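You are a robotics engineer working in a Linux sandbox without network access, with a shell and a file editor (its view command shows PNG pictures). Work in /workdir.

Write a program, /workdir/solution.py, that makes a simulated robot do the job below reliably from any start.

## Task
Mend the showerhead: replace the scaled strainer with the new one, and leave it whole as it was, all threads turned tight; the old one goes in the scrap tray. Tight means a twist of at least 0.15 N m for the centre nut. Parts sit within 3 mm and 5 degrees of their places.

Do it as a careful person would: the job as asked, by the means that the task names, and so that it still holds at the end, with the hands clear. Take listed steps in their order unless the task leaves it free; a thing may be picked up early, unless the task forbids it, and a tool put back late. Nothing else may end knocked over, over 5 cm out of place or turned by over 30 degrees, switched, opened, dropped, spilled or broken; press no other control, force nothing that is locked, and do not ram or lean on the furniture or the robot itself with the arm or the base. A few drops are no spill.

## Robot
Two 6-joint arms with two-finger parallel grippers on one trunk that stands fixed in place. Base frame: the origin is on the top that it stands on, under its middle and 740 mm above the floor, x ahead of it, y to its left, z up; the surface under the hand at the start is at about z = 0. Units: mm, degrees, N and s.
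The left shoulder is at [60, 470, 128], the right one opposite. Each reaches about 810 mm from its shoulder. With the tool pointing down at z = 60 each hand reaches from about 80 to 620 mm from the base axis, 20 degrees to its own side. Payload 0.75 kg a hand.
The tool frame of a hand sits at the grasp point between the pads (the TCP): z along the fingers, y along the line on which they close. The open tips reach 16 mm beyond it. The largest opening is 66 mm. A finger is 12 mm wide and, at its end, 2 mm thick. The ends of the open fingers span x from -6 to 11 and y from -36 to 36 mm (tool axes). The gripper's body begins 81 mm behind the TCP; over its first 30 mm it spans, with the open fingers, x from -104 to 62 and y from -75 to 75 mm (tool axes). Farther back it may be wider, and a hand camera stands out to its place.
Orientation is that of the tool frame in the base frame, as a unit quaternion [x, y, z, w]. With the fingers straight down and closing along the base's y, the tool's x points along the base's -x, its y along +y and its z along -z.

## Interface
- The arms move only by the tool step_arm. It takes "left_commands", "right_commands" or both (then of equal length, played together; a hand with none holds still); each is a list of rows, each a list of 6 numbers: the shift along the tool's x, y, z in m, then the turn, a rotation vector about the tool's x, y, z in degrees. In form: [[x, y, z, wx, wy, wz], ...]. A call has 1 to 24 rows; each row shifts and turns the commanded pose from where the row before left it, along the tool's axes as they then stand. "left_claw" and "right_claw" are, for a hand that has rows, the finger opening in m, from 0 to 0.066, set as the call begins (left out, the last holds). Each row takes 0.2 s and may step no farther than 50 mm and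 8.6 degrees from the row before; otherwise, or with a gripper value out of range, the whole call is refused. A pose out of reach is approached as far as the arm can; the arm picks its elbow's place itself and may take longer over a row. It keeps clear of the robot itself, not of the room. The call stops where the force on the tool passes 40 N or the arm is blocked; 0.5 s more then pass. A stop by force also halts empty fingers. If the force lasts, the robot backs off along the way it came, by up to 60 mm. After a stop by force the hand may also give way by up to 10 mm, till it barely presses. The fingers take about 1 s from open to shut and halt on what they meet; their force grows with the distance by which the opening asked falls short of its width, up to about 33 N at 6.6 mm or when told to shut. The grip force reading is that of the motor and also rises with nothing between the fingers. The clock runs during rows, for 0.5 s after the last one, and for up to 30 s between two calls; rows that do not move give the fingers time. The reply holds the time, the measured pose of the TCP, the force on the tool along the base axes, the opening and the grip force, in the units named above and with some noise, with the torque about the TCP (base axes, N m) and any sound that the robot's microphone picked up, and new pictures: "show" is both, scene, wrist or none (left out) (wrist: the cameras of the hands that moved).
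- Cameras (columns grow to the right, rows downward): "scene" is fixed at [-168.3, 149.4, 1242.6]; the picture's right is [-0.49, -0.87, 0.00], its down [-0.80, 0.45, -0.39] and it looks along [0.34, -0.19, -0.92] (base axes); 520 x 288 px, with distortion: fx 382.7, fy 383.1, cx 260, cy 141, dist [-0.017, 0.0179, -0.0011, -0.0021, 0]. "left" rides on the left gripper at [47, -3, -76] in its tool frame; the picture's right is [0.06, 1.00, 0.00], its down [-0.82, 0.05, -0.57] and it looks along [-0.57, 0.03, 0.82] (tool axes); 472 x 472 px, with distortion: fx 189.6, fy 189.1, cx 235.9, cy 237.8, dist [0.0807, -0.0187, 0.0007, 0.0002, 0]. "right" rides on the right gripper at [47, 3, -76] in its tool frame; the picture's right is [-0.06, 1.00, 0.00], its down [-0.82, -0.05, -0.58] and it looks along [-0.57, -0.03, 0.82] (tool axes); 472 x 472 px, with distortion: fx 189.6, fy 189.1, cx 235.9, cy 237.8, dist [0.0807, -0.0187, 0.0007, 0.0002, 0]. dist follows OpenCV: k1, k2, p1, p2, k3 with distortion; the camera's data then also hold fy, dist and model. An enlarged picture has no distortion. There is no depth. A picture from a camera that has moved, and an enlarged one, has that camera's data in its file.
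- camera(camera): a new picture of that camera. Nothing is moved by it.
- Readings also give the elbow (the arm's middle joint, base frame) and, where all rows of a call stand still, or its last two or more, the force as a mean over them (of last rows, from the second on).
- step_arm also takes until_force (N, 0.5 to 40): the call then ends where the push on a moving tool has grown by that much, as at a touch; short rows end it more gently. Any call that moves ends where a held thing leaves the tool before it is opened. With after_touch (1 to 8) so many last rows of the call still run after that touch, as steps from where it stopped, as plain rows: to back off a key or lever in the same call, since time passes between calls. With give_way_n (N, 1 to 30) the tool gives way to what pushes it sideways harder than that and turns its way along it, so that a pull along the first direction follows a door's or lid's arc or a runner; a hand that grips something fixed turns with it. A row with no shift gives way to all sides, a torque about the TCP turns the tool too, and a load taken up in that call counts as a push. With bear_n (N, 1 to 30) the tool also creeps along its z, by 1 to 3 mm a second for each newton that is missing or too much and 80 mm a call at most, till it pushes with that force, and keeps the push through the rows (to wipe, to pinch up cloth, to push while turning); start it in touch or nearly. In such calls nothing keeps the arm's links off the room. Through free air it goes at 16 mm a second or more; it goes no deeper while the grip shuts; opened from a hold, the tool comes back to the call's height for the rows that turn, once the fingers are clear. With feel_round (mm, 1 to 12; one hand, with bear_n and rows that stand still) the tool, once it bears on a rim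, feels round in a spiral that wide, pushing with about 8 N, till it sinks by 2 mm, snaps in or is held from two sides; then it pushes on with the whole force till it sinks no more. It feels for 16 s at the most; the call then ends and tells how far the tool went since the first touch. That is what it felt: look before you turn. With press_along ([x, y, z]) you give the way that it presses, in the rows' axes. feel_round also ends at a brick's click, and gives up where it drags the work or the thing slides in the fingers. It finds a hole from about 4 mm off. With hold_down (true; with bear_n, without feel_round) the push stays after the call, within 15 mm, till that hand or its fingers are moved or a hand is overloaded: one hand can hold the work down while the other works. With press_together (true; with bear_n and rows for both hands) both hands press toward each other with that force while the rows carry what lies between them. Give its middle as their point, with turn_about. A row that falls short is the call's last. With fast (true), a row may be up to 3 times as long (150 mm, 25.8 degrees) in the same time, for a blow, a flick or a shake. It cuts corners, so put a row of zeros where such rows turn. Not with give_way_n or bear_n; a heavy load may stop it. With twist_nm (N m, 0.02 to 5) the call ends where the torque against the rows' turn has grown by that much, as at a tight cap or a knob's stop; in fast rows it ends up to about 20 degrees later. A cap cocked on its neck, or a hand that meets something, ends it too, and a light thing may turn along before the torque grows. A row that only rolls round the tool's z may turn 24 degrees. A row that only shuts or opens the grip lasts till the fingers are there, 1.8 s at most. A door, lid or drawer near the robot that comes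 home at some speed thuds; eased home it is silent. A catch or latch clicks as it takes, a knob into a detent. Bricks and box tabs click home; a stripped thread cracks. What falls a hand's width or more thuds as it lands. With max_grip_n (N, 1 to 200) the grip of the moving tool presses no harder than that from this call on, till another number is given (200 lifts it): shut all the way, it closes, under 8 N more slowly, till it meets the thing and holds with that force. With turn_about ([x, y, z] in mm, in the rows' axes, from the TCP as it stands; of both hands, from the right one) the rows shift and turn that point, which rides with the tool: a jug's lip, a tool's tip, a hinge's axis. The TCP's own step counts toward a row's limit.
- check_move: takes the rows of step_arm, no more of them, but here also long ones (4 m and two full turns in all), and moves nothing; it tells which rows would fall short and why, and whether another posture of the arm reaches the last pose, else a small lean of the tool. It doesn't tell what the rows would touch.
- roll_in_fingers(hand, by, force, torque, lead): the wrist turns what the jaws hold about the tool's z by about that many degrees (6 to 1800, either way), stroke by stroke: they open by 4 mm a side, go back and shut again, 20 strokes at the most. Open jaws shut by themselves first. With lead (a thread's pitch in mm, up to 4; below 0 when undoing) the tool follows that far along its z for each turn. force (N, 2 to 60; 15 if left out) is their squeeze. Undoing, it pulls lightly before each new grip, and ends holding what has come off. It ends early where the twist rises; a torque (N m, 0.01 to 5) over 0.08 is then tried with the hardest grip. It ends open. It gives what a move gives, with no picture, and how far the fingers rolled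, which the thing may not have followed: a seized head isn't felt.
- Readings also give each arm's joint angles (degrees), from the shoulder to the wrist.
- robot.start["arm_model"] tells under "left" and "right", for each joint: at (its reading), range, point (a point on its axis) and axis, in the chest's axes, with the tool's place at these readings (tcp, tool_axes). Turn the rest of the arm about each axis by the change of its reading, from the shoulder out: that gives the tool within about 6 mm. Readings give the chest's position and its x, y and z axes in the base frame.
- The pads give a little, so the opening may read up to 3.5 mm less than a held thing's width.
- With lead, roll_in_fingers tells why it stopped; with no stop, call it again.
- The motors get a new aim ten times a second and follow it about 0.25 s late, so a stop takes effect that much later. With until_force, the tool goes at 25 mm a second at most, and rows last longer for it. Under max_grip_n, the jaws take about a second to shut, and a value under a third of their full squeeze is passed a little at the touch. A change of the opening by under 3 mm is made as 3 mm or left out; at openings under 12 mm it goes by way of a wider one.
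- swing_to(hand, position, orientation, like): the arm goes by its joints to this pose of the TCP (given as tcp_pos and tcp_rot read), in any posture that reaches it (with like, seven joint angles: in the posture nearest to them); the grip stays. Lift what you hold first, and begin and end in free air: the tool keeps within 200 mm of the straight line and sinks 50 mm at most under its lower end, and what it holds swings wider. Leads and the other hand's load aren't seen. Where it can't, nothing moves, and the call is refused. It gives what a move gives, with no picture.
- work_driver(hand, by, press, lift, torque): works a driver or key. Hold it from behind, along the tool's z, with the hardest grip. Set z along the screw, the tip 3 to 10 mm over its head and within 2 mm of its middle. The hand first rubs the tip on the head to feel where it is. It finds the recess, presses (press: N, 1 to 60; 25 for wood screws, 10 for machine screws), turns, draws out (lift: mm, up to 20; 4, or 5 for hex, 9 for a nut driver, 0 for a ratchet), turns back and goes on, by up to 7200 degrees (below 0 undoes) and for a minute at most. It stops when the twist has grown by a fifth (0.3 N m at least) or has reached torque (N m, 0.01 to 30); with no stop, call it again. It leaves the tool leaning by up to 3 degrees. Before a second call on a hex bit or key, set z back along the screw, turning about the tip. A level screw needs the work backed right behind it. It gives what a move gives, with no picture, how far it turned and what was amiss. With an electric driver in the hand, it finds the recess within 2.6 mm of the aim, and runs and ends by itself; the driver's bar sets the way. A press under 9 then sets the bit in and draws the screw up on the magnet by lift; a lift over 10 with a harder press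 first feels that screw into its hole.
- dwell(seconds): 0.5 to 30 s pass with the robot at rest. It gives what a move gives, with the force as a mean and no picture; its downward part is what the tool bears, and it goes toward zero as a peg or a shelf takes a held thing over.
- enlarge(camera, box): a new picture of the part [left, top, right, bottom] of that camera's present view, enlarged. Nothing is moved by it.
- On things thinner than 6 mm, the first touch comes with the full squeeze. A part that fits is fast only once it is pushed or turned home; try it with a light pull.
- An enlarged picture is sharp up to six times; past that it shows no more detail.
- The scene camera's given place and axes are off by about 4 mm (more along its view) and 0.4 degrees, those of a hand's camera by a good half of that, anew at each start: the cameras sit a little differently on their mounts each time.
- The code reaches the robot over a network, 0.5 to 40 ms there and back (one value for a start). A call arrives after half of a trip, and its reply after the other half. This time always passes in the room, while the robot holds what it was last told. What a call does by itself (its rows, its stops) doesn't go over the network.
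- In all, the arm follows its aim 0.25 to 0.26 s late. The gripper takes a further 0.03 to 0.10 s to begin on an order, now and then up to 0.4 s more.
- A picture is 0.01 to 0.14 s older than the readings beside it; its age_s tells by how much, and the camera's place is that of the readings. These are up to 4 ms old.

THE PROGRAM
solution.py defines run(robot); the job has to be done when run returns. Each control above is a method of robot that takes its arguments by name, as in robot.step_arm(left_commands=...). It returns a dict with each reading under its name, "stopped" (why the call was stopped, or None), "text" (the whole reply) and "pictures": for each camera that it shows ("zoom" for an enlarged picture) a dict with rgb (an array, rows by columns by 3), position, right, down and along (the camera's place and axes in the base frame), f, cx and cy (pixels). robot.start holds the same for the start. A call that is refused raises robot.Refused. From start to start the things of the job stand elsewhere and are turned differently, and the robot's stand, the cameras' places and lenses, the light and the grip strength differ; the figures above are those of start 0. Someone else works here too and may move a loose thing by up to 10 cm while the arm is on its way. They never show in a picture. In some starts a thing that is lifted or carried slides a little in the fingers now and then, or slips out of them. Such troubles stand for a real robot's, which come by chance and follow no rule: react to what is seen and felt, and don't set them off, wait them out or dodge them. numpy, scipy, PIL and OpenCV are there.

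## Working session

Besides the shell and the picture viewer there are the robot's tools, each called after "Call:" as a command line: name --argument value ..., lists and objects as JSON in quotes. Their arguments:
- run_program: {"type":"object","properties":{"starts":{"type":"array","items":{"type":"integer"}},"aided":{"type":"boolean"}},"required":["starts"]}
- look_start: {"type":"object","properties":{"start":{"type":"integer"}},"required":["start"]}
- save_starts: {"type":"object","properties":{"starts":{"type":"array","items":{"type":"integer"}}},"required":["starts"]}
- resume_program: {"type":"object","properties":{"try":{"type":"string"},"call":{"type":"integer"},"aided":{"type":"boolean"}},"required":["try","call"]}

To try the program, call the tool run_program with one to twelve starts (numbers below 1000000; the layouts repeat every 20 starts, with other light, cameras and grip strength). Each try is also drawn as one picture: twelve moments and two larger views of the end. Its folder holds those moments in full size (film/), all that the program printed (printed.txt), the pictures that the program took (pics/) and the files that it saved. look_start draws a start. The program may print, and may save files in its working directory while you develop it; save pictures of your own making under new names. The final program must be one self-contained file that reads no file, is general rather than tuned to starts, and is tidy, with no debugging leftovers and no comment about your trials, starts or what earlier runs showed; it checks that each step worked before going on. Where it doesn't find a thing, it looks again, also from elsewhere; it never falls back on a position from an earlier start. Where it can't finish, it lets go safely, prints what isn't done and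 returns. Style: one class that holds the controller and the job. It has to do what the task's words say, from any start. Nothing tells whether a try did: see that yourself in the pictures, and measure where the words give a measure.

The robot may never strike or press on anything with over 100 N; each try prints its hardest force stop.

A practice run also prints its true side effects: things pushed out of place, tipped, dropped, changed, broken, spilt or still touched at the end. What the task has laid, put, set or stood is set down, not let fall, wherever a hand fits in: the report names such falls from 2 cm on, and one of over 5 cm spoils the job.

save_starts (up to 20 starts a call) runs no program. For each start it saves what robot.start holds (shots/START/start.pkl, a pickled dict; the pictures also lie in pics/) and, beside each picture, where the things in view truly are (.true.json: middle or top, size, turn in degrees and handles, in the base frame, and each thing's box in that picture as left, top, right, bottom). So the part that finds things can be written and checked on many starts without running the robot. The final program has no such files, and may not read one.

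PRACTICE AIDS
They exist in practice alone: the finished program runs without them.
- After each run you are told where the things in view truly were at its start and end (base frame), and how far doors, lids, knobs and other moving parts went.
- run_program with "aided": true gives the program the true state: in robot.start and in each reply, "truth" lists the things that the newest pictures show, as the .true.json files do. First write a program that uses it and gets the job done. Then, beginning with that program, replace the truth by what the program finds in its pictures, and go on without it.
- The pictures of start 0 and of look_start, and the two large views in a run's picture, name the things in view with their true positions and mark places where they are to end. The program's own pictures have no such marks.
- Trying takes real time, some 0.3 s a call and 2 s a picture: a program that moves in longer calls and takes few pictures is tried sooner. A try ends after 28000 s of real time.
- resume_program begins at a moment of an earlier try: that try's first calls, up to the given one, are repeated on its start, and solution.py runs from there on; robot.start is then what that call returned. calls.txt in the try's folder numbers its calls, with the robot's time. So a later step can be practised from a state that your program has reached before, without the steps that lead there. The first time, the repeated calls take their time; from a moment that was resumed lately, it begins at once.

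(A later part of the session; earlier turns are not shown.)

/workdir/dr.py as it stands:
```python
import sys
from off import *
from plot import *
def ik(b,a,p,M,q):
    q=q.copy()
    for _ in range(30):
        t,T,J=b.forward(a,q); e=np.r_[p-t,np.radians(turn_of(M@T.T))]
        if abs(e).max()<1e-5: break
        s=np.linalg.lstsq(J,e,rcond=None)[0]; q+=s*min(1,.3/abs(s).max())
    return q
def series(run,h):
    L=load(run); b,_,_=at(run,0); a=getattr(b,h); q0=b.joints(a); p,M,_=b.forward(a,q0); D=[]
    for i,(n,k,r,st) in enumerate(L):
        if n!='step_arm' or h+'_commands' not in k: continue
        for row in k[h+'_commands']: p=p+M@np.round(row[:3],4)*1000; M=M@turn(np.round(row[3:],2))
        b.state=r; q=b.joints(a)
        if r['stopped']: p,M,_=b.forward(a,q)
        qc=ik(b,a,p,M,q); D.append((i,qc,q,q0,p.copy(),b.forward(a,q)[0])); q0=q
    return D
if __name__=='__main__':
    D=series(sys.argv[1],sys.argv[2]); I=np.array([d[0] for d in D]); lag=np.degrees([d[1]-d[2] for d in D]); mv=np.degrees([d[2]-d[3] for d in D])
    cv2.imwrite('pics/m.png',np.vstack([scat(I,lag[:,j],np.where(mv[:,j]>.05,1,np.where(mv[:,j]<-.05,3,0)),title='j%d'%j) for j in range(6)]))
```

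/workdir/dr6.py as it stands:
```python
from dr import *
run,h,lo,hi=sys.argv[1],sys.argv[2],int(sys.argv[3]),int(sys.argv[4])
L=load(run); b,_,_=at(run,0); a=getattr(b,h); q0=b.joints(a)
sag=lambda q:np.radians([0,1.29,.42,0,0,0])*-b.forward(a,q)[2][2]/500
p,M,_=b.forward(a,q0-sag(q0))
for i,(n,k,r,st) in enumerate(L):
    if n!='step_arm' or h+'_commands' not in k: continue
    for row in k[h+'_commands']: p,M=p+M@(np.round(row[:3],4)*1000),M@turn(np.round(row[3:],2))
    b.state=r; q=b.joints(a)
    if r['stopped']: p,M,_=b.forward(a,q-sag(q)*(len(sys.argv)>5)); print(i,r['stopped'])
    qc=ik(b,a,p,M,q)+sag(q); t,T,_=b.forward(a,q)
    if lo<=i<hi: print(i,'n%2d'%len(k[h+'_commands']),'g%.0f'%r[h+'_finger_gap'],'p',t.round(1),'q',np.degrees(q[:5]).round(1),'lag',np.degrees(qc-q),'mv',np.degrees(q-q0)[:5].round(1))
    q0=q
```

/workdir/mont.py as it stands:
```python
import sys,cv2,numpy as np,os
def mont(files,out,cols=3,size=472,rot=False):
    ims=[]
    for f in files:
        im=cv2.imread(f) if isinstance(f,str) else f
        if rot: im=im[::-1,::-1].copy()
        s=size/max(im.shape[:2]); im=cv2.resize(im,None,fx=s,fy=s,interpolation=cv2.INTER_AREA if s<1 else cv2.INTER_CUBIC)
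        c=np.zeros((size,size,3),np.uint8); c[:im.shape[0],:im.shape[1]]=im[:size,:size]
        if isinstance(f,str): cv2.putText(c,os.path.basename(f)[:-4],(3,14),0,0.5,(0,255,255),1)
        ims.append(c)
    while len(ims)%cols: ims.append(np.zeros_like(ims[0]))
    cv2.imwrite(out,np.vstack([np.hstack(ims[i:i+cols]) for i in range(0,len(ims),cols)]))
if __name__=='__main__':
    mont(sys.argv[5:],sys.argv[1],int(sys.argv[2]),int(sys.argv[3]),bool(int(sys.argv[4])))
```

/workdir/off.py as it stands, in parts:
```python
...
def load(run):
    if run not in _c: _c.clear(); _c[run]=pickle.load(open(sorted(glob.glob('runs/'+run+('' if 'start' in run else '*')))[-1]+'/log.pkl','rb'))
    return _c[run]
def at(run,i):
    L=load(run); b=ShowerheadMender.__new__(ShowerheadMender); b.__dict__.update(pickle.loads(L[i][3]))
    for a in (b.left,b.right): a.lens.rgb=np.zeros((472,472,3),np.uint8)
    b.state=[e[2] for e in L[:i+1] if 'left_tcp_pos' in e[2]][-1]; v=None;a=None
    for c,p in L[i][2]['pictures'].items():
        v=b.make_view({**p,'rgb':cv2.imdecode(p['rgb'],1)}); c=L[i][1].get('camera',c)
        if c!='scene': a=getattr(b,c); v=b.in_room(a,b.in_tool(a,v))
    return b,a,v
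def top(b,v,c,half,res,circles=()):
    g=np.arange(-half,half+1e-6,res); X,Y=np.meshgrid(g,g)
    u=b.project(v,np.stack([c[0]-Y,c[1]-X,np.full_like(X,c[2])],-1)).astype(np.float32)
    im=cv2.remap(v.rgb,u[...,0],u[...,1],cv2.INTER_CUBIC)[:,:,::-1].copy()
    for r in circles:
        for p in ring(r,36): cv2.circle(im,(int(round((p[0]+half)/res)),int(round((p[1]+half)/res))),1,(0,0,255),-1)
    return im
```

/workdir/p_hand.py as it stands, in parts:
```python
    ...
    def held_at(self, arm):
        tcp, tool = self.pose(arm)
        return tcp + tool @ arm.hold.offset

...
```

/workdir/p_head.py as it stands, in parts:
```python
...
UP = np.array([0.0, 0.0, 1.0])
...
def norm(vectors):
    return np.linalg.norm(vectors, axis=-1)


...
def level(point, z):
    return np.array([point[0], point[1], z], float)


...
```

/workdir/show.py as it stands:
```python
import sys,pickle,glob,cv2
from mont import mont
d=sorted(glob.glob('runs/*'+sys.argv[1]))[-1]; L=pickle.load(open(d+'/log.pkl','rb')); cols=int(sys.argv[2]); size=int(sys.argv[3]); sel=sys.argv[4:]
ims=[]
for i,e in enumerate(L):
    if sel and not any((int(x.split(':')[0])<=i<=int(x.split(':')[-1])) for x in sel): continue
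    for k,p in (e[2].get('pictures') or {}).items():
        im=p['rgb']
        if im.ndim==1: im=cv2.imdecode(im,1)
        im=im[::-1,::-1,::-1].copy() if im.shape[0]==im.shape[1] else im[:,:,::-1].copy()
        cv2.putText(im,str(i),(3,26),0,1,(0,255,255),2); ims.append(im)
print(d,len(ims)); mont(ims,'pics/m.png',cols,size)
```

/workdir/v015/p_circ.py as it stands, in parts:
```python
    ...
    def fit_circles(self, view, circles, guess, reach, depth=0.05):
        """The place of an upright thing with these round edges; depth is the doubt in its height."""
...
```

View /workdir/pics/m.png

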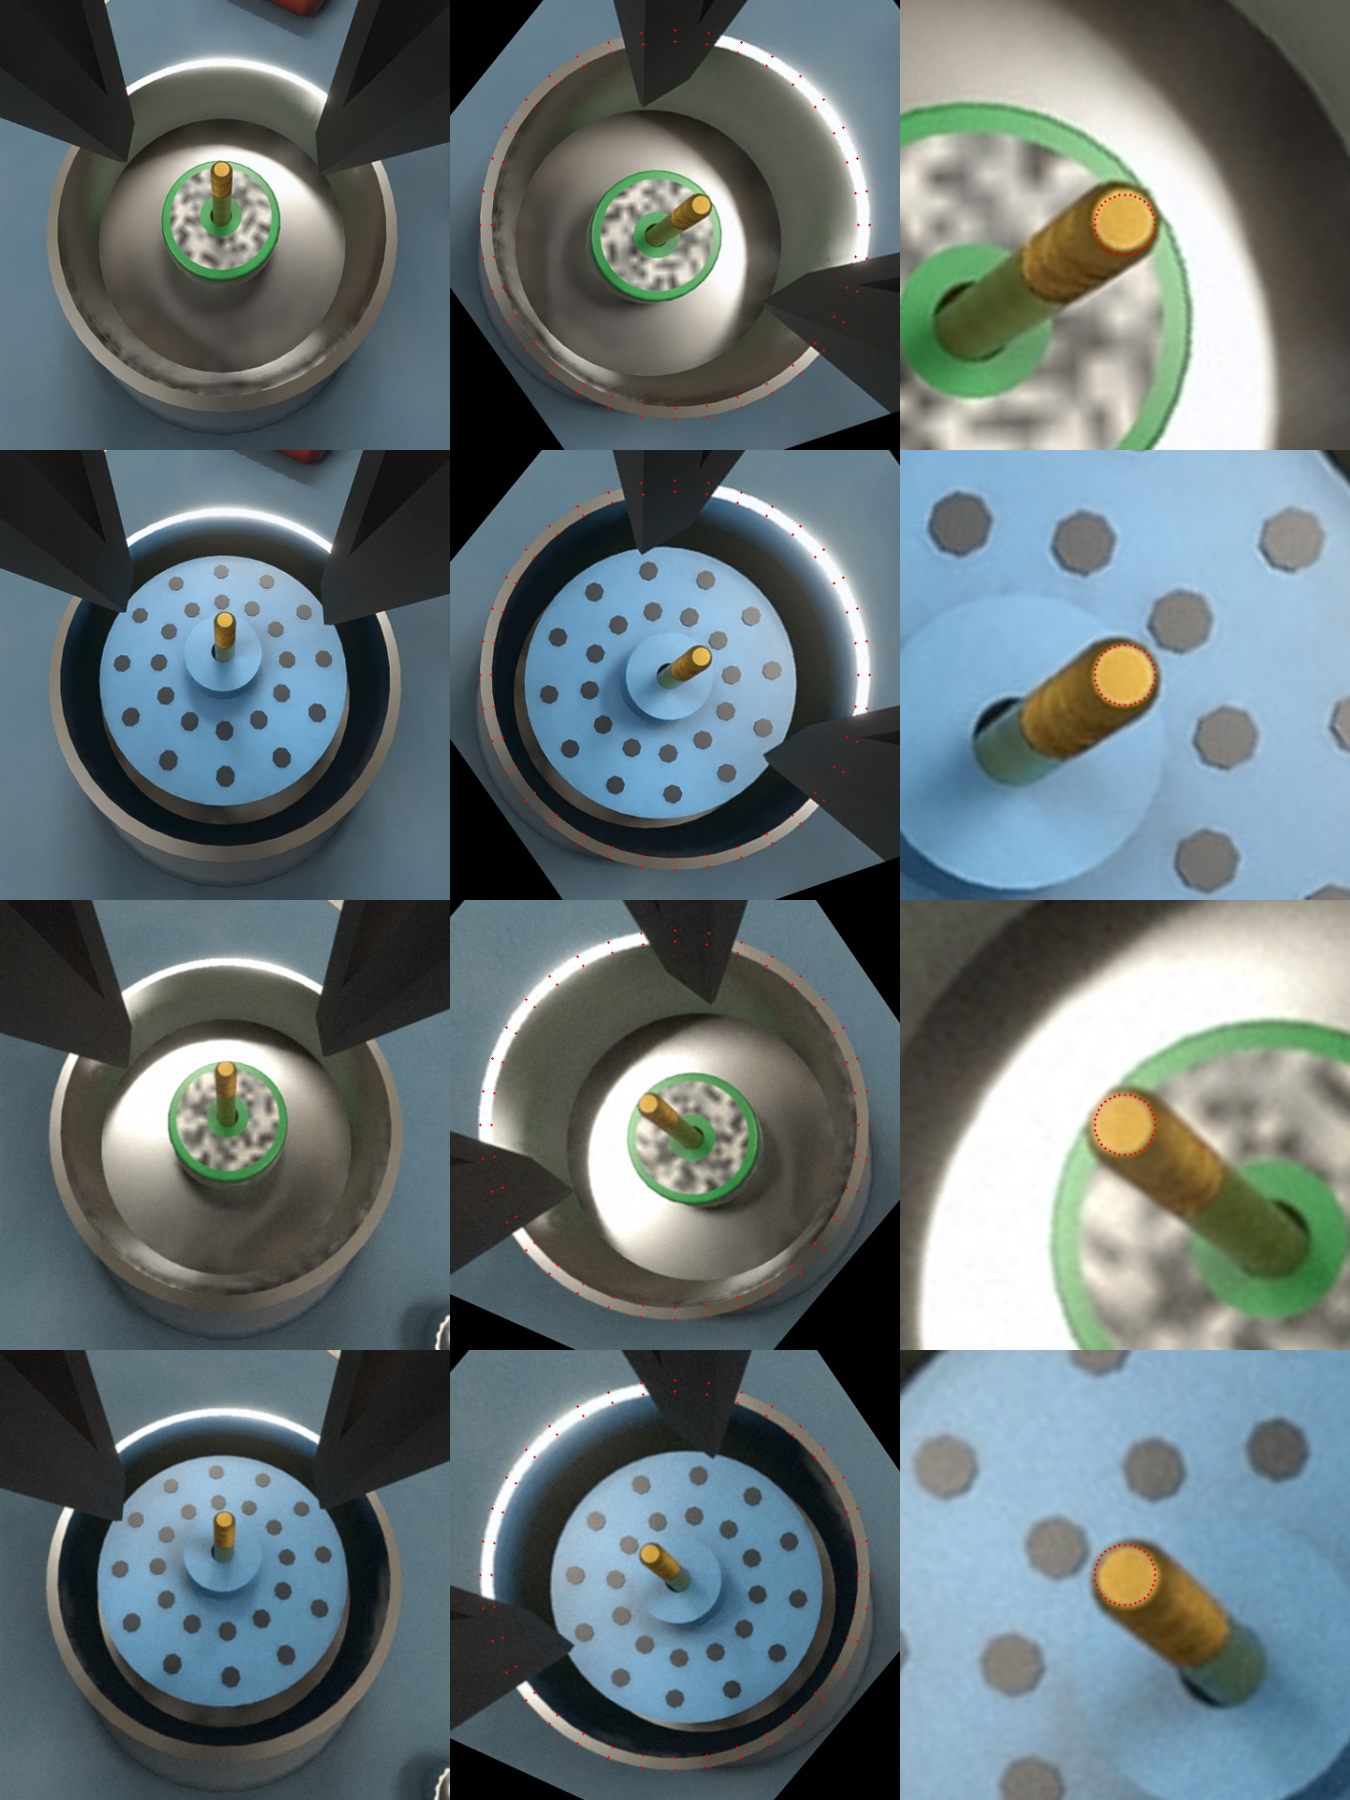

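```bash
cd /workdir && grep -v settle runs/020_start1/out.txt | awk '/remove centre/{p=1} p' | cut -c1-190 | head -190
```

```text
== 63 t 119.6 remove centre nut
   65 spot centre nut [ -8. 240.  11.]
   77 unscrewed 104.00 [ -0.21  -0.13 104.38] 24.30
   87 unscrewed 104.75 [  0.98   1.29 105.48] 24.30
   99 unscrewed 105.50 [ -0.04   0.31 106.32] 24.30
   110 unscrewed 106.25 [ -0.07   0.42 106.69] 24.30
   119 unscrewed 107.00 [ -0.05  -0.08 107.69] 24.30
   128 unscrewed 107.75 [  0.84   1.42 108.56] 24.30
   139 unscrewed 108.50 [  0.32   0.48 109.  ] 24.30
   148 unscrewed 109.25 [ -0.27  -0.3  110.02] 24.30
   157 unscrewed 110.00 [ -0.09  -0.31 110.23] 24.30
   158 pull [-0.39 -0.18  2.92]
   160 hold centre nut [ 1.18 -0.   18.63] ([ 1.23  0.55 18.62] [0. 0. 0.] 0.78)
   164 hold centre nut [ 1.23  0.   18.62] ([ 0.8  -0.46 18.64] [0. 0. 0.] 0.72)
   166 hold centre nut [ 0.8   0.   18.64] ([ 0.6  -0.48 18.66] [0. 0. 0.] 0.74)
   168 lowered centre nut [-0.62  0.3  -0.63]
   172 confirm centre nut [306.49 252.02  10.47] <[305.62 252.49  11.9 ]  0.73>
== 172 t 300.2 remove spray plate
   176 spot spray plate [-80. 200.  11.]
   178 head <[316.6   14.64  89.7 ] [0.  0.1 3.5] 0.93> <[316.58  14.66 115.01]  0.70>
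   185 hold spray plate [ 1.59 -0.   21.38] ([ 2.52 -0.51 20.36] [0.03 0.34 6.73] 0.70)
   189 hold spray plate [ 2.52 -0.51 20.36] ([ 2.37 -0.34 20.41] [-0.21  0.26 12.34] 0.69)
   191 hold spray plate [ 2.37 -0.34 20.41] ([ 2.28  0.03 20.27] [ 0.12  0.01 12.42] 0.70)
   194 lowered spray plate [-0.74 -1.08  0.01]
   198 confirm spray plate [236.13 213.54  11.08] <[236.06 213.64  11.  ] [ 0.1  0.2 11.8] 0.89>
== 198 t 337.2 remove water spreader
   202 spot water spreader [-56. 104.  11.]
   204 head <[316.76  14.54  93.75]  0.81> <[316.69  14.64 115.01]  0.68>
  # 210 {'stopped': 'stopped in row 10 (left hand): the held thing left the tool; the commanded pose is now the measured one'}
!! 210 remove lift_off draw_up move glide follow
Trouble: stopped in row 10 (left hand): the held thing left the tool; the commanded pose is now the measured one.
   214 spot water spreader [-56. 104.  11.]
   216 head <[316.83  14.77  93.77]  0.84> <[316.76  14.82 115.01]  0.69>
   228 hold water spreader [ 2.44 -0.   21.28] ([ 2.44 -0.36 19.99] [1.22 0.14 6.63] 0.58)
   232 hold water spreader [ 2.44 -0.36 19.99] ([ 2.34 -0.22 19.96] [ 0.19 -1.62 37.09] 0.42)
   234 hold water spreader [ 2.34 -0.22 19.96] ([ 2.2  -0.07 20.32] [-0.54  0.16 37.32] 0.46)
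   237 lowered water spreader [-0.79 -0.55  0.39]
   241 confirm water spreader [259.89 118.08  11.4 ] <[259.75 118.57  11.06] [ 0.1 -0.2 37.3] 0.96>
== 241 t 402.8 scrap
   251 spot scaled strainer [-104.  -40.   11.]
   253 head <[316.68  14.64  93.79]  0.86> <[316.65  14.73 115.  ]  0.80>
   260 hold scaled strainer [ 2.79  0.   20.1 ] ([ 2.75 -0.09 18.72] [0. 0. 0.] 0.89)
   264 hold scaled strainer [ 2.75 -0.09 18.72] ([ 2.83 -0.   18.43] [0. 0. 0.] 0.94)
   266 hold scaled strainer [ 2.83 -0.   18.43] ([ 2.76 -0.17 18.54] [0. 0. 0.] 0.97)
   269 lowered scaled strainer [ 0.1  -1.22  1.22]
   273 confirm scaled strainer [212.7  -26.8   12.75] <[212.46 -26.88  12.74]  0.96>
   278 confirm scaled strainer [212.46 -26.88  11.  ] <[213.39 -27.21  12.52]  0.94>
   280 confirm scaled strainer [213.39 -27.21  11.  ] <[213.35 -27.28  12.09]  0.96>
   287 hold scaled strainer [ 1.9  -0.   17.02] ([ 1.47  0.18 16.02] [0. 0. 0.] 0.93)
   291 hold scaled strainer [ 1.47  0.18 16.02] ([ 1.5  -0.03 16.17] [0. 0. 0.] 0.84)
   293 hold scaled strainer [ 1.5  -0.03 16.17] ([ 1.37 -0.06 16.4 ] [0. 0. 0.] 0.89)
   296 lowered scaled strainer [ 0.04 -0.28  0.24]
   300 confirm scaled strainer [ 395.7  -187.5    15.25] <[ 395.72 -187.47   15.76]  0.94>
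== 300 t 503.1 refit new strainer
   305 head <[316.77  14.73  93.8 ]  0.87> <[316.73  14.76 115.01]  0.70>
   310 confirm new strainer [344.01 209.78  11.  ] <[402.39 176.21  10.26]  0.96>
!! 310 refit fetch take confirm
Trouble: the new strainer is not where it was.
   314 head <[316.8   14.65  93.77]  0.87> <[316.75  14.69 115.01]  0.73>
   317 confirm new strainer [402.39 176.21  11.  ] <[405.02 174.57  10.35]  0.99>
   319 confirm new strainer [405.02 174.57  11.  ] <[405.22 174.78  10.53]  0.97>
   327 hold new strainer [ 2.35  0.   18.48] ([ 2.46 -0.03 19.17] [0. 0. 0.] 0.93)
   331 hold new strainer [ 2.46 -0.03 19.17] ([ 2.52 -0.1  19.26] [0. 0. 0.] 0.92)
   339 slip new strainer [ 0.23  0.   -4.03]
   340 hold new strainer [ 2.52 -0.1  19.26] ([ 2.42 -0.08 19.14] [0. 0. 0.] 0.93)
   346 lowered new strainer [ 0.72 -0.4  -0.69]
== 349 t 583.6 refit water spreader
   351 head <[316.87  14.58  93.84]  0.82> <[316.86  14.61 115.01]  0.61>
   354 confirm water spreader [259.75 118.57  11.  ] <[259.85 118.58  10.93] [-0.  -0.1 37.3] 1.00>
   356 confirm water spreader [259.85 118.58  11.  ] <[259.6  118.58  10.95] [-0.1 -0.1 37.2] 0.92>
   364 hold water spreader [ 1.98 -0.   19.67] ([ 1.93 -0.22 19.22] [ 0.81 -0.97 37.29] 0.46)
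   368 hold water spreader [ 1.93 -0.22 19.22] ([ 2.12 -0.16 25.42] [2.65 1.74 3.4 ] 0.50)
   378 slip water spreader [ 0.56  0.6  -4.38]
   379 hold water spreader [ 2.12 -0.16 25.42] ([ 2.   -0.27 25.25] [0.67 0.34 3.99] 0.50)
   383 lowered water spreader [ 0.21 -0.51  0.09]
== 386 t 638.9 refit spray plate
   388 head <[316.84  14.66  93.83]  0.83> <[316.8   14.7  115.01]  0.63>
   391 confirm spray plate [236.06 213.64  11.  ] <[235.92 213.46  11.03] [ 0.1  0.2 11.9] 0.94>
   393 confirm spray plate [235.92 213.46  11.  ] <[235.87 213.47  11.21] [ 0.1  0.1 11.8] 0.87>
  # 399 {'stopped': 'stopped in row 6 (left hand): the held thing left the tool; the commanded pose is now the measured one'}
!! 399 refit fetch take move glide follow
Trouble: stopped in row 6 (left hand): the held thing left the tool; the commanded pose is now the measured one.
   403 head <[316.68  14.57  93.79]  0.82> <[316.63  14.64 115.01]  0.74>
   409 confirm spray plate [234.13 213.53  11.  ] <[233.97 212.96  10.96] [ 0.1  0.1 11.8] 0.93>
   411 confirm spray plate [233.97 212.96  11.  ] <[233.73 212.98  11.09] [ 0.1  0.1 11.8] 0.87>
   417 hold spray plate [ 2.49 -0.   19.72] ([ 2.52 -0.13 20.01] [ 0.29  0.42 11.8 ] 0.68)
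   421 hold spray plate [ 2.52 -0.13 20.01] ([ 2.22 -0.37 19.97] [0.2  0.17 3.35] 0.67)
   430 slip spray plate [-0.8   0.48 -4.19]
   431 hold spray plate [ 2.22 -0.37 19.97] ([ 2.39 -0.3  19.98] [ 0.47 -0.17  3.84] 0.67)
   435 lowered spray plate [ 0.62 -0.   -0.33]
== 438 t 718.9 start_nut
   441 confirm centre nut [305.62 252.49  11.  ] <[305.73 252.28  12.05]  0.69>
   443 confirm centre nut [305.73 252.28  11.  ] <[305.35 252.24  11.59]  0.78>
   449 hold centre nut [-0.08  0.   17.16] ([-0.35 -0.11 17.18] [0. 0. 0.] 0.70)
   453 hold centre nut [-0.35  0.   17.18] ([ 0.45  0.44 17.18] [0. 0. 0.] 0.70)
   456 slip centre nut [-0.28 -0.71 -4.85]
   457 hold centre nut [ 0.45  0.   17.18] ([-0.05  0.43 17.17] [0. 0. 0.] 0.79)
   459 lowered centre nut [-0.11 -0.25  0.11]
   461 screwed True 109.25 [  0.58   0.01 108.84] 24.70 0.06
== 463 t 758.7 tighten
   473 screwed True 108.51 [ -0.11  -0.01 107.61] 24.70 0.02
   484 screwed True 107.76 [ -0.28   0.3  106.11] 24.70 0.05
   494 screwed True 107.01 [ -0.3    0.16 106.31] 24.70 0.06
   503 screwed True 106.26 [ -0.17   0.01 106.03] 24.70 0.08
   512 screwed True 105.51 [  1.15   0.73 103.78] 24.70 0.03
   521 screwed True 104.77 [  1.06   0.08 103.67] 24.70 0.03
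   532 screwed True 104.02 [  1.4    0.34 102.28] 24.70 0.23
  # 542 {'stopped': 'stopped in row 4 (left hand): the torque grew by the amount asked; the commanded pose is now the measured one'}
   542 screwed False 104.00 [  0.46  -0.54 104.11] 25.10 -0.09
   554 tight 0.21 0.06 -1.10 24.30
   555 tight 0.22 0.06 -1.21 24.30
   556 tight 0.26 0.06 -1.28 24.30
   557 tight 0.26 0.06 -1.20 24.30
   558 tight 0.30 0.06 -1.40 24.30
   559 tight 0.30 0.06 -1.22 24.30
   560 tight 0.30 0.06 -1.61 24.30
   561 tight 0.36 0.06 -1.50 24.30
== 564 t 927.4 withdraw left
== 565 t 931.3 withdraw right
The showerhead is mended.
```

```bash
cd /workdir && cat > tru.py <<'E'
from off import *
import sys
# tru.py run name [from to]: true track of a thing
L=load(sys.argv[1]); last={}
lo,hi=(int(sys.argv[3]),int(sys.argv[4])) if len(sys.argv)>3 else (0,9999)
for i,(n,k,r,_) in enumerate(L):
    for t in r.get('truth') or []:
        if 'centre' in t and any(x in t['name'] for x in sys.argv[2].split(',')):
            c=np.r_[t['centre'],t['yaw']/3,t['tilt']/2]
            if lo<=i<=hi and (t['name'] not in last or norm(c-last[t['name']])>0.9): print(i,r.get('time'),t['name'],t['centre'],t['yaw'],t['tilt'],t['foot_top_z']); last[t['name']]=c
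E
python3 tru.py 020_start12 scaled; python3 tru.py 020_start1 "new,spreader"; python3 tru.py 020_start0 "tray"; grep -v settle runs/020_start7/out.txt | cut -c1-200 | head -90
```

```text
236 None scaled strainer [317.0, 14.0, 70.0] -86.0 0 [63.0, 77.0]
247 408.6 scaled strainer [318.0, 14.0, 70.0] -86.0 0 [63.0, 77.0]
249 414.8 scaled strainer [316.0, 15.0, 122.0] -86.0 0 [115.0, 129.0]
250 415.9 scaled strainer [316.0, 15.0, 127.0] -86.0 0 [120.0, 134.0]
252 417.5 scaled strainer [316.0, 16.0, 142.0] -86.0 0 [135.0, 149.0]
253 420.3 scaled strainer [213.0, -26.0, 140.0] -147.0 1 [132.0, 147.0]
254 422.9 scaled strainer [214.0, -26.0, 47.0] -147.0 0 [40.0, 54.0]
255 None scaled strainer [214.0, -25.0, 47.0] -147.0 0 [40.0, 54.0]
256 424.5 scaled strainer [214.0, -26.0, 32.0] -147.0 0 [25.0, 40.0]
258 426.4 scaled strainer [215.0, -27.0, 20.0] -147.0 0 [13.0, 27.0]
259 427.4 scaled strainer [215.0, -27.0, 18.0] -147.0 0 [11.0, 25.0]
288 474.7 scaled strainer [215.0, -27.0, 27.0] -147.0 0 [19.0, 34.0]
290 477.9 scaled strainer [215.0, -28.0, 140.0] -147.0 1 [133.0, 148.0]
291 481.2 scaled strainer [393.0, -191.0, 142.0] -178.0 1 [134.0, 149.0]
292 483.8 scaled strainer [393.0, -191.0, 53.0] -178.0 0 [46.0, 60.0]
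294 485.4 scaled strainer [393.0, -192.0, 36.0] -178.0 0 [29.0, 43.0]
296 487.4 scaled strainer [393.0, -192.0, 24.0] -178.0 0 [17.0, 32.0]
297 488.3 scaled strainer [394.0, -192.0, 22.0] -178.0 0 [15.0, 29.0]
299 490.0 scaled strainer [394.0, -191.0, 22.0] -178.0 0 [15.0, 29.0]
415 661.0 scaled strainer [394.0, -192.0, 22.0] -178.0 0 [15.0, 29.0]
0 0.0 new strainer [344.0, 207.0, 18.0] -54.0 0 [11.0, 25.0]
202 None water spreader [317.0, 13.0, 84.0] -87.0 0 [77.0, 90.0]
208 352.7 water spreader [316.0, 13.0, 84.0] -82.0 0 [77.0, 90.0]
227 386.8 water spreader [316.0, 12.0, 131.0] -84.0 0 [124.0, 137.0]
229 388.3 water spreader [316.0, 12.0, 139.0] -84.0 0 [132.0, 145.0]
230 390.5 water spreader [260.0, 118.0, 140.0] -53.0 1 [132.0, 147.0]
231 393.0 water spreader [260.0, 118.0, 50.0] -53.0 1 [42.0, 57.0]
233 394.5 water spreader [260.0, 117.0, 33.0] -53.0 1 [25.0, 41.0]
235 396.3 water spreader [261.0, 117.0, 21.0] -53.0 1 [14.0, 29.0]
236 397.2 water spreader [260.0, 117.0, 18.0] -53.0 1 [11.0, 26.0]
268 451.8 water spreader [260.0, 117.0, 17.0] -53.0 0 [11.0, 24.0]
270 453.4 water spreader [260.0, 117.0, 18.0] -53.0 0 [11.0, 24.0]
284 481.3 water spreader [260.0, 117.0, 17.0] -53.0 0 [11.0, 24.0]
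285 482.0 water spreader [260.0, 117.0, 18.0] -53.0 0 [11.0, 24.0]
295 497.6 water spreader [260.0, 117.0, 17.0] -53.0 0 [11.0, 24.0]
298 500.6 water spreader [260.0, 117.0, 18.0] -53.0 0 [11.0, 24.0]
307 520.1 new strainer [395.0, 179.0, 18.0] -57.0 0 [11.0, 25.0]
308 None new strainer [398.0, 177.0, 18.0] -57.0 0 [11.0, 25.0]
309 None new strainer [400.0, 176.0, 18.0] -57.0 0 [11.0, 25.0]
310 None new strainer [405.0, 173.0, 18.0] -57.0 0 [11.0, 25.0]
311 521.6 new strainer [406.0, 173.0, 18.0] -57.0 0 [11.0, 25.0]
324 543.3 new strainer [405.0, 172.0, 18.0] -57.0 0 [11.0, 25.0]
326 545.7 new strainer [405.0, 172.0, 28.0] -57.0 0 [21.0, 35.0]
328 549.0 new strainer [405.0, 172.0, 140.0] -57.0 0 [133.0, 147.0]
329 551.8 new strainer [317.0, 13.0, 142.0] -77.0 0 [135.0, 149.0]
330 553.1 new strainer [317.0, 13.0, 133.0] -77.0 0 [126.0, 140.0]
332 555.4 new strainer [317.0, 14.0, 125.0] -77.0 0 [118.0, 132.0]
333 557.4 new strainer [317.0, 12.0, 125.0] -77.0 0 [118.0, 132.0]
335 561.2 new strainer [317.0, 13.0, 127.0] -77.0 0 [120.0, 134.0]
336 563.2 new strainer [317.0, 12.0, 126.0] -77.0 0 [119.0, 133.0]
337 565.1 new strainer [317.0, 14.0, 125.0] -77.0 0 [118.0, 132.0]
338 567.0 new strainer [317.0, 13.0, 124.0] -77.0 0 [117.0, 131.0]
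339 568.0 new strainer [317.0, 13.0, 118.0] -76.0 0 [111.0, 126.0]
341 570.3 new strainer [316.0, 13.0, 104.0] -77.0 0 [97.0, 111.0]
342 572.2 new strainer [316.0, 13.0, 92.0] -77.0 0 [85.0, 99.0]
343 574.2 new strainer [316.0, 13.0, 79.0] -77.0 0 [72.0, 86.0]
344 575.5 new strainer [317.0, 13.0, 75.0] -77.0 0 [68.0, 82.0]
345 576.4 new strainer [317.0, 13.0, 70.0] -77.0 0 [63.0, 77.0]
345 576.4 water spreader [260.0, 117.0, 17.0] -53.0 0 [11.0, 24.0]
348 579.6 water spreader [260.0, 117.0, 18.0] -53.0 0 [11.0, 24.0]
361 600.6 water spreader [260.0, 117.0, 17.0] -53.0 0 [11.0, 24.0]
362 601.3 water spreader [260.0, 117.0, 18.0] -53.0 0 [11.0, 24.0]
363 603.0 water spreader [260.0, 118.0, 28.0] -53.0 0 [21.0, 35.0]
365 606.1 water spreader [260.0, 117.0, 139.0] -53.0 0 [132.0, 146.0]
366 608.2 water spreader [317.0, 12.0, 141.0] -87.0 1 [133.0, 148.0]
367 609.6 water spreader [318.0, 12.0, 130.0] -87.0 2 [121.0, 139.0]
369 611.6 water spreader [316.0, 13.0, 124.0] -87.0 1 [117.0, 131.0]
370 613.5 water spreader [318.0, 12.0, 124.0] -87.0 1 [117.0, 132.0]
371 615.5 water spreader [317.0, 13.0, 122.0] -87.0 1 [115.0, 129.0]
372 617.4 water spreader [318.0, 14.0, 126.0] -87.0 1 [118.0, 133.0]
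373 619.4 water spreader [317.0, 12.0, 125.0] -87.0 1 [117.0, 132.0]
375 623.2 water spreader [316.0, 13.0, 125.0] -87.0 1 [118.0, 132.0]
376 625.2 water spreader [316.0, 13.0, 124.0] -87.0 1 [117.0, 131.0]
377 627.1 water spreader [317.0, 13.0, 123.0] -87.0 1 [116.0, 130.0]
378 628.0 water spreader [318.0, 13.0, 117.0] -86.0 0 [111.0, 124.0]
380 630.1 water spreader [317.0, 13.0, 103.0] -87.0 1 [96.0, 110.0]
381 632.0 water spreader [317.0, 13.0, 90.0] -87.0 1 [83.0, 97.0]
382 632.9 water spreader [317.0, 13.0, 84.0] -87.0 0 [77.0, 90.0]
384 634.6 water spreader [317.0, 13.0, 85.0] -87.0 0 [78.0, 92.0]
385 635.9 water spreader [317.0, 12.0, 84.0] -87.0 0 [77.0, 90.0]
399 657.9 water spreader [317.0, 13.0, 84.0] -87.0 0 [77.0, 90.0]
434 712.3 water spreader [317.0, 12.0, 83.0] -87.0 0 [77.0, 90.0]
435 713.2 new strainer [317.0, 12.0, 70.0] -76.0 0 [63.0, 77.0]
435 713.2 water spreader [317.0, 12.0, 84.0] -86.0 0 [77.0, 90.0]
437 716.1 water spreader [317.0, 12.0, 83.0] -86.0 0 [77.0, 90.0]
456 747.9 new strainer [317.0, 13.0, 70.0] -76.0 0 [63.0, 77.0]
461 756.0 new strainer [317.0, 12.0, 70.0] -76.0 0 [63.0, 77.0]
503 829.0 water spreader [317.0, 13.0, 83.0] -87.0 0 [77.0, 90.0]
0 0.0 scrap tray [345.0, -240.0, 24.0] -90.0 0 [11.0, 36.0]
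71 136.8 scrap tray [345.0, -240.0, 23.0] -90.0 0 [11.0, 36.0]
73 139.2 scrap tray [345.0, -240.0, 24.0] -90.0 0 [11.0, 36.0]
82 152.1 scrap tray [345.0, -240.0, 23.0] -90.0 0 [11.0, 36.0]
84 154.7 scrap tray [345.0, -240.0, 24.0] -90.0 0 [11.0, 36.0]
195 334.5 scrap tray [345.0, -240.0, 23.0] -90.0 0 [11.0, 36.0]
196 337.8 scrap tray [345.0, -240.0, 24.0] -90.0 0 [11.0, 36.0]
208 355.3 scrap tray [345.0, -240.0, 23.0] -90.0 0 [11.0, 36.0]
210 357.2 scrap tray [345.0, -240.0, 24.0] -90.0 0 [11.0, 36.0]
235 395.2 scrap tray [345.0, -240.0, 23.0] -90.0 0 [11.0, 36.0]
238 398.2 scrap tray [345.0, -240.0, 24.0] -90.0 0 [11.0, 36.0]
263 436.0 scrap tray [345.0, -240.0, 23.0] -90.0 0 [11.0, 36.0]
266 438.9 scrap tray [345.0, -240.0, 24.0] -90.0 0 [11.0, 36.0]
282 466.5 scrap tray [345.0, -240.0, 23.0] -90.0 0 [11.0, 36.0]
283 467.2 scrap tray [345.0, -240.0, 24.0] -90.0 0 [11.0, 36.0]
294 485.4 scrap tray [345.0, -240.0, 23.0] -90.0 0 [11.0, 36.0]
297 488.1 scrap tray [343.0, -236.0, 23.0] -90.0 0 [11.0, 36.0]
298 490.6 scrap tray [343.0, -236.0, 24.0] -90.0 0 [11.0, 36.0]
320 527.6 scrap tray [343.0, -236.0, 23.0] -90.0 0 [11.0, 36.0]
321 528.3 scrap tray [343.0, -236.0, 24.0] -90.0 0 [11.0, 36.0]
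336 551.0 scrap tray [343.0, -236.0, 23.0] -90.0 0 [11.0, 36.0]
339 553.8 scrap tray [343.0, -236.0, 24.0] -90.0 0 [11.0, 36.0]
364 588.9 scrap tray [343.0, -236.0, 23.0] -90.0 0 [11.0, 36.0]
367 591.8 scrap tray [343.0, -236.0, 24.0] -90.0 0 [11.0, 36.0]
396 636.4 scrap tray [343.0, -236.0, 23.0] -90.0 0 [11.0, 36.0]
399 639.2 scrap tray [343.0, -236.0, 24.0] -90.0 0 [11.0, 36.0]
409 656.3 scrap tray [343.0, -236.0, 23.0] -90.0 0 [11.0, 36.0]
411 658.8 scrap tray [343.0, -236.0, 24.0] -90.0 0 [11.0, 36.0]
== 0 t 0.0 survey
   29 cal right 6 [  0.03   0.43   0.15  -4.1   -0.39  -0.19  -0.38  -2.87  -2.39   0.09  -0.08   0.02  24.94 -21.29   0.02  -0.53] [[ 1.38  0.05  1.6   1.65  0.58 -0.07]
 [-0.04 -1.46 -1.38 -0.1  -1.42 -0.3 ]
 [ 0.44  0.86  0.18  0.   -0.94  0.09]
 [-0.1  -0.29 -0.17  0.66  0.02  0.07]
 [-1.33  0.53 -0.14 -0.44  0.27 -0.76]
 [ 0.12  0.03  0.1   1.88 -1.2   0.9 ]]
   46 cal left 6 [ -0.03  -0.4   -0.48   5.26   3.22   0.32   0.53   2.9    2.37  -0.14  -0.22  -0.03 -32.9   -3.21   0.02  -0.79] [[-1.53 -1.12  0.19  0.08 -2.95  0.25]
 [-1.25 -1.53  0.17 -1.54  1.97 -1.4 ]
 [ 0.44  0.27  0.4  -0.33 -0.26  0.04]
 [ 0.07 -0.1  -0.    0.08 -0.95 -0.16]
 [ 3.47  2.47 -0.34  0.5  -0.69  0.56]
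 [-1.88 -0.72 -0.17 -2.53 -0.76  0.36]]
   63 cal right 6 [ 0.03  0.35  0.19 -4.08 -0.36 -0.24 -0.45 -2.79 -1.92  0.1  -0.08  0.02 32.62  3.14  0.01 -0.49] [[ 1.59  0.99  1.4   1.66  0.47 -0.1 ]
 [ 0.22 -0.84 -1.57 -0.3  -1.46  0.01]
 [-0.03  0.51 -0.01 -0.07 -0.96  0.08]
 [-0.35 -0.44 -0.34  1.02  0.    0.15]
 [-1.1   0.91 -0.11 -0.64  0.44 -0.93]
 [ 0.2  -0.99  0.65  2.07 -1.22  0.78]]
== 63 t 114.0 take_stock
   70 spot new strainer [-136.  -40.   11.]
   75 spot new strainer [-120.  -24.   11.]
   78 confirm new strainer [325.    93.54  11.  ] <[324.68  92.41  11.31]  0.97>
   80 confirm new strainer [324.68  92.41  11.  ] <[324.83  92.52  11.29]  0.92>
   89 hold new strainer [ 4.7   0.   18.42] ([ 4.58 -0.14 18.17] [0. 0. 0.] 0.89)
   93 hold new strainer [ 4.58 -0.14 18.17] ([ 4.67  0.09 18.31] [0. 0. 0.] 0.92)
   95 hold new strainer [ 4.67  0.09 18.31] ([ 4.36 -0.02 17.89] [0. 0. 0.] 0.89)
   98 lowered new strainer [-0.48  0.51 -0.14]
   102 confirm new strainer [255.05 -23.9   11.01] <[254.55 -23.91  10.06]  0.95>
   106 spot spray plate [ -80. -200.   11.]
   108 spot water spreader [ -56. -104.   11.]
== 108 t 183.7 remove centre nut
   110 spot centre nut [  24. -112.   11.]
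Trouble: the right hand does not get to [377.   1. 104.].
   121 spot centre nut [  24. -112.   11.]
   134 unscrewed 104.00 [ -0.05  -0.68 105.17] 24.00
   143 unscrewed 104.75 [  0.12  -1.15 105.33] 24.50
   155 unscrewed 105.50 [  0.2   -0.02 106.18] 24.00
   167 unscrewed 106.25 [  0.46  -0.26 106.86] 24.00
   176 unscrewed 107.00 [  0.44  -0.33 107.73] 24.50
   191 unscrewed 107.75 [  0.5   -0.44 108.68] 24.00
   204 unscrewed 108.50 [  0.97  -1.04 109.19] 24.00
   214 unscrewed 109.25 [  1.12  -0.75 109.99] 24.00
   226 unscrewed 110.00 [  2.99  -1.53 119.94] 24.00
   227 pull [-0.4  -0.37  8.28]
   229 hold centre nut [ 1.92 -0.   26.3 ] ([-5.23 -1.46 26.27] [0. 0. 0.] 0.41)
   233 hold centre nut [-5.23  0.   26.27] ([-3.08  0.76 26.26] [0. 0. 0.] 0.44)
   235 hold centre nut [-3.08  0.   26.26] ([-5.76  0.01 26.29] [0. 0. 0.] 0.43)
   238 lowered centre nut [-0.47  0.88 -0.47]
   242 confirm centre nut [ 400.54 -110.61   10.59] <[ 396.01 -104.04   10.48]  0.81>
== 242 t 406.2 remove spray plate
   246 spot spray plate [ -80. -200.   11.]
   248 head <[377.22  -2.94  90.67] [ 0.1  0.3 -2.4] 0.88> <[377.49  -2.65 115.01]  0.64>
!! 264 remove lift_off draw_up move
Trouble: the right hand cannot reach [379.  -0. 145.].
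   270 spot spray plate [ -80. -200.   11.]
   272 head <[377.57  -2.4   90.7 ] [ 0.2  0.3 -3.5] 0.88> <[377.39  -2.55 115.  ]  0.67>
!! 283 remove lift_off draw_up move
Trouble: the right hand cannot reach [379.  -0. 146.].
   289 spot spray plate [ -80. -200.   11.]
   291 head <[377.82  -1.98  91.4 ] [ 0.2  0.3 -6.6] 0.90> <[378.26  -1.4  115.01]  0.77>
!! 298 remove lift_off draw_up move
Trouble: the right hand cannot reach [380.   1. 145.].
   304 spot spray plate [ -80. -200.   11.]
   306 head <[376.76  -2.64  90.37] [  0.1   0.3 -10.3] 0.90> <[377.25  -2.89 115.01]  0.64>
!! 313 remove lift_off draw_up move
Trouble: the right hand cannot reach [379.  -0. 152.].
   319 spot spray plate [ -80. -200.   11.]
   321 head <[377.1   -3.18  90.43] [  0.1   0.3 -11.1] 0.88> <[377.53  -2.71 115.01]  0.69>
!! 337 remove lift_off draw_up move
Trouble: the right hand cannot reach [379.  -0. 147.].
== 337 t 559.1 withdraw left
== 341 t 564.1 withdraw right
Not done: take off the spray plate; take out the water spreader; lay the scaled strainer in the tray; fit the new strainer; refit the water spreader; refit the spray plate; start the centre nut; tight
```

```bash
cd /workdir
python3 show.py 020_start1 4 450 160 166 172 443 449 457 465 544; grep -v settle runs/020_start0/out.txt | awk '/scrap/{p=1} p' | cut -c1-190 | head -12; grep -h "tight\|screwed" runs/020_start[09]/out.txt | grep -v unscr; cat runs/020_start0/calls.txt | sed -n 290,302p | cut -c1-200
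```

```text
runs/020_start1 6
== 268 t 441.5 scrap
   276 head <[259.02 -39.46  93.96]  0.83> <[259.01 -39.59 115.  ]  0.77>
   286 hold scaled strainer [ 2.49 -0.   16.31] ([ 3.56  0.24 15.76] [0. 0. 0.] 0.95)
   290 hold scaled strainer [ 3.56  0.24 15.76] ([ 3.55  0.16 15.99] [0. 0. 0.] 0.90)
   292 hold scaled strainer [ 3.55  0.16 15.99] ([ 3.41  0.16 15.51] [0. 0. 0.] 0.88)
   295 lowered scaled strainer [-0.76  0.79  0.21]
   299 confirm scaled strainer [ 337.72 -238.21   15.45] <[ 335.79 -234.75   16.2 ]  0.94>
== 299 t 490.6 refit new strainer
   303 head <[258.95 -39.43  93.92]  0.81> <[258.98 -39.45 115.01]  0.70>
   306 confirm new strainer [161.05  17.02  11.  ] <[150.39  16.73  11.49]  0.98>
   310 confirm new strainer [150.39  16.73  11.  ] <[150.58  16.71  11.68]  0.96>
   323 hold new strainer [ 1.99  0.   18.53] ([ 2.43  0.27 17.95] [0. 0. 0.] 0.94)
   425 screwed True 109.25 [  0.23   0.11 108.81] 24.30 0.06
== 427 t 684.7 tighten
   438 screwed True 108.50 [  0.6    0.44 106.82] 24.70 0.02
   449 screwed True 107.75 [  0.55   0.14 106.6 ] 24.70 0.02
   458 screwed True 107.00 [  0.42   0.84 106.01] 24.70 0.06
   469 screwed True 106.25 [  0.77   0.63 103.95] 24.70 0.04
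   487 screwed True 105.50 [  0.39   0.5  104.92] 24.70 0.06
   496 screwed True 104.76 [  0.4    0.54 103.88] 24.70 0.10
   507 screwed True 104.01 [  0.3    0.7  102.46] 24.70 0.22
   526 screwed False 104.00 [  0.87  -0.03 101.85] 25.30 -0.02
   544 tight 0.09 0.06 0.42 24.50
   545 tight 0.14 0.06 0.61 24.30
   546 tight 0.17 0.06 0.78 24.30
   547 tight 0.28 0.06 1.09 24.30
   548 tight 0.26 0.06 1.18 24.30
   549 tight 0.34 0.06 1.21 24.30
   550 tight 0.33 0.06 1.37 24.30
   551 tight 0.40 0.06 1.48 24.30
   391 screwed True 109.25 [  0.15   0.22 107.86] 24.40 0.08
== 393 t 648.7 tighten
   403 screwed True 108.51 [  0.92   0.49 108.38] 24.60 0.08
   412 screwed True 107.76 [  0.35   0.17 107.6 ] 24.60 0.00
   421 screwed True 107.01 [  0.48   0.25 105.97] 24.60 0.06
   430 screwed True 106.26 [  0.27   0.56 105.88] 24.60 0.06
   439 screwed True 105.51 [  0.71   0.25 105.57] 24.60 0.07
   448 screwed True 104.77 [  0.28   0.77 104.76] 24.60 0.08
   461 screwed True 104.02 [  0.1    0.23 103.22] 24.60 0.17
   471 screwed False 104.00 [ -0.24  -0.15 103.8 ] 24.60 -0.14
   481 tight 0.03 0.08 -0.31 24.40
   482 tight 0.14 0.08 -0.85 24.40
   483 tight 0.21 0.08 -1.02 24.20
   484 tight 0.27 0.08 -1.13 24.20
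   485 tight 0.29 0.08 -1.45 24.20
   486 tight 0.28 0.08 -1.23 24.20
   487 tight 0.32 0.08 -1.55 24.20
   488 tight 0.29 0.08 -1.58 24.20
   489 tight 0.32 0.08 -1.52 24.20
   490 tight 0.38 0.08 -1.54 24.20
290 480.8 s enlarge
291 482.3 s step_arm
292 482.3 s enlarge
293 484.5 s step_arm
294 485.4 s step_arm
295 486.3 s step_arm
296 487.0 s step_arm
297 488.1 s step_arm
298 490.6 s step_arm
299 490.6 s enlarge
300 491.7 s step_arm
301 494.2 s step_arm
302 497.1 s step_arm
```

View /workdir/pics/m.png

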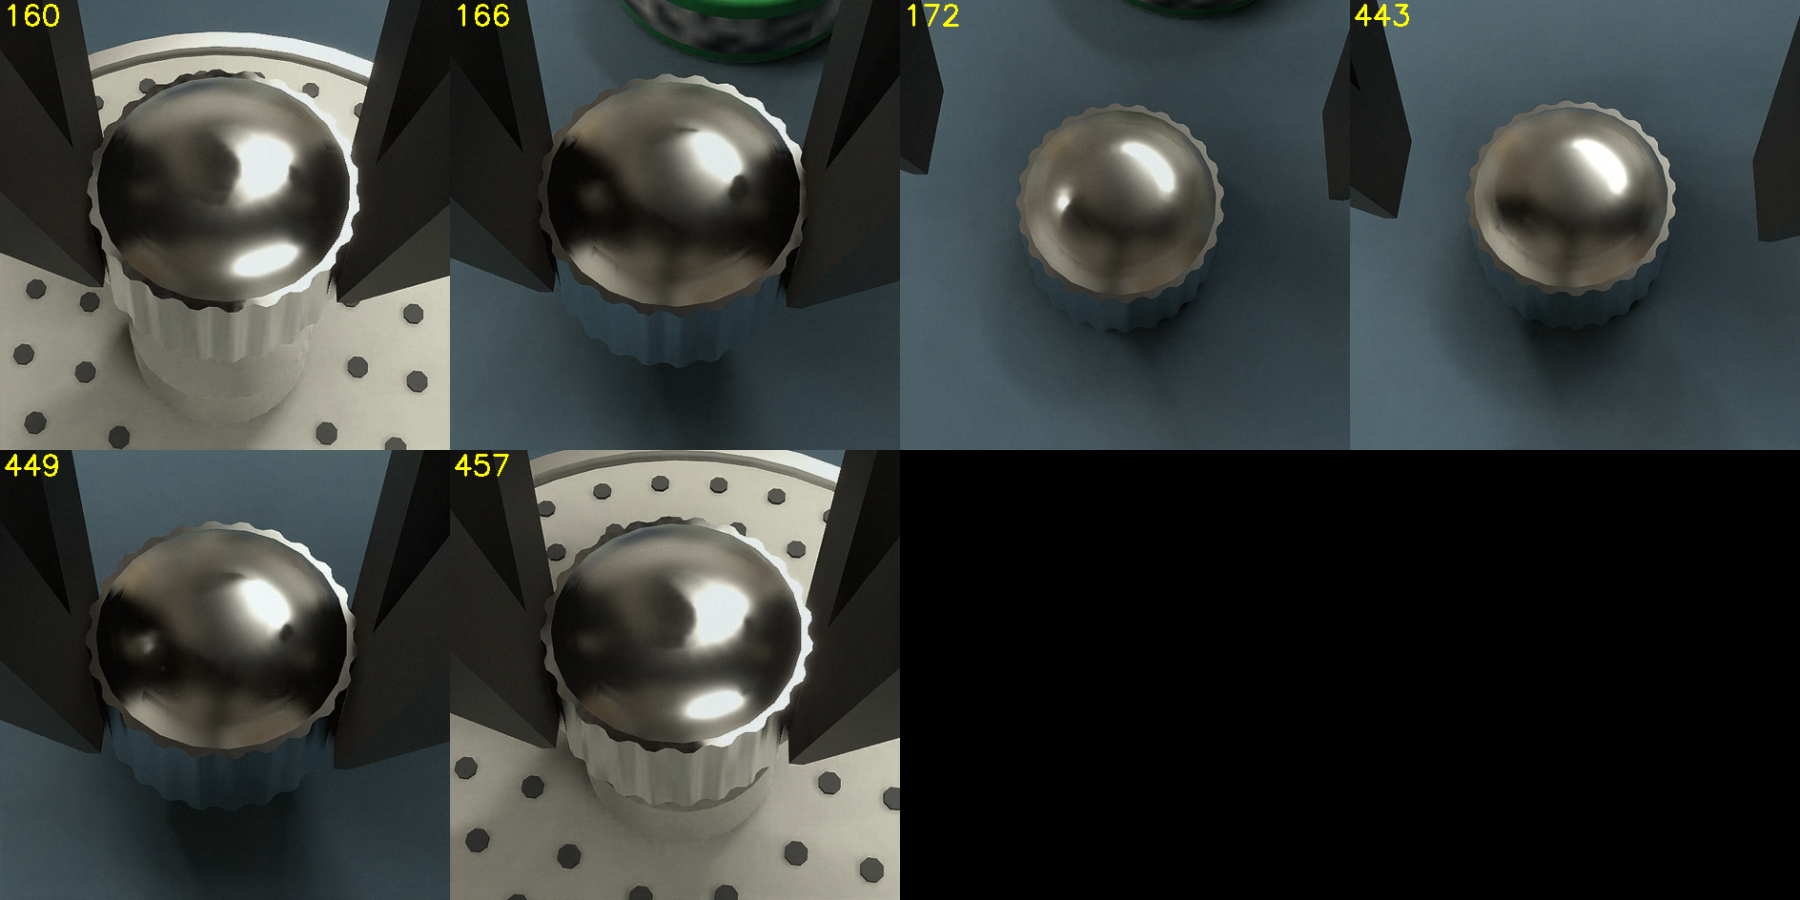

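```bash
cd /workdir && python3 dr6.py 020_start0 right 292 300 s | tail -7; python3 tru.py 020_start0 scaled 290 300; cat > t2.py <<'E'
from off import *
ims=[]
for run,i in (('020_start1',160),('020_start1',166),('020_start1',172),('020_start1',443),('020_start1',449),('020_start1',457)):
    b,a,v=at(run,i)
    g=b.held_at(a) if a.part else level(b.nut.place if b.nut.place is not None else at(run,i-1)[0].nut.place,11)
    s=b.fit_circles(v,[(12.8,14)],g,8)
    ims+= [top(b,v,s.place+14*UP,16,0.05,(12.5,13.5))]
mont(ims,'pics/m.png',3,600)
E
python3 t2.py
```

```text
293 n 7 g39 p [ 346.5 -235.6   34.5] q [ 39.6  12.4 113.1  -0.7  53.6] lag [-0.07  0.57  0.44  0.43 -0.19 -0.28] mv [ 0.   1.4  1.   0.1 -2.6]
294 n 2 g39 p [ 345.8 -235.1   30.9] q [ 39.8  12.7 113.6  -1.   52.6] lag [ 0.27  0.76  0.6  -0.21 -0.61  0.17] mv [ 0.2  0.2  0.5 -0.3 -1. ]
295 n 2 g39 p [ 345.9 -234.9   30.8] q [ 39.9  12.7 113.6  -1.1  52.5] lag [ 0.29  0.73  0.62 -0.07 -0.53  0.34] mv [ 0.1  0.   0.  -0.1 -0.1]
296 n 1 g39 p [ 345.9 -234.9   31. ] q [ 39.9  12.6 113.6  -1.1  52.5] lag [ 0.09 -0.33  0.05  0.24  0.09 -0.14] mv [ 0. -0. -0. -0.  0.]
297 n 2 g55 p [ 346.2 -236.6   31.3] q [ 39.7  12.6 113.6  -1.2  52.7] lag [ 0.28 -0.27  0.02  0.34 -0.12 -0.06] mv [-0.2 -0.1  0.  -0.1  0.2]
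298 n10 g55 p [ 344.9 -236.3   66.8] q [ 39.6   9.  110.8  -0.6  59.6] lag [-0.22 -1.28 -0.25  0.26 -0.09 -0.54] mv [-0.1 -3.6 -2.9  0.6  6.9]
526 stopped in row 5 (right hand): the torque grew by the amount asked; the commanded pose is now the measured one
290 None scaled strainer [342.0, -241.0, 53.0] -132.0 0 [46.0, 60.0]
291 482.3 scaled strainer [344.0, -241.0, 39.0] -132.0 0 [31.0, 46.0]
293 484.5 scaled strainer [345.0, -241.0, 25.0] -132.0 0 [18.0, 32.0]
294 485.4 scaled strainer [344.0, -240.0, 22.0] -132.0 0 [15.0, 29.0]
297 488.1 scaled strainer [342.0, -236.0, 22.0] -132.0 0 [15.0, 29.0]
```

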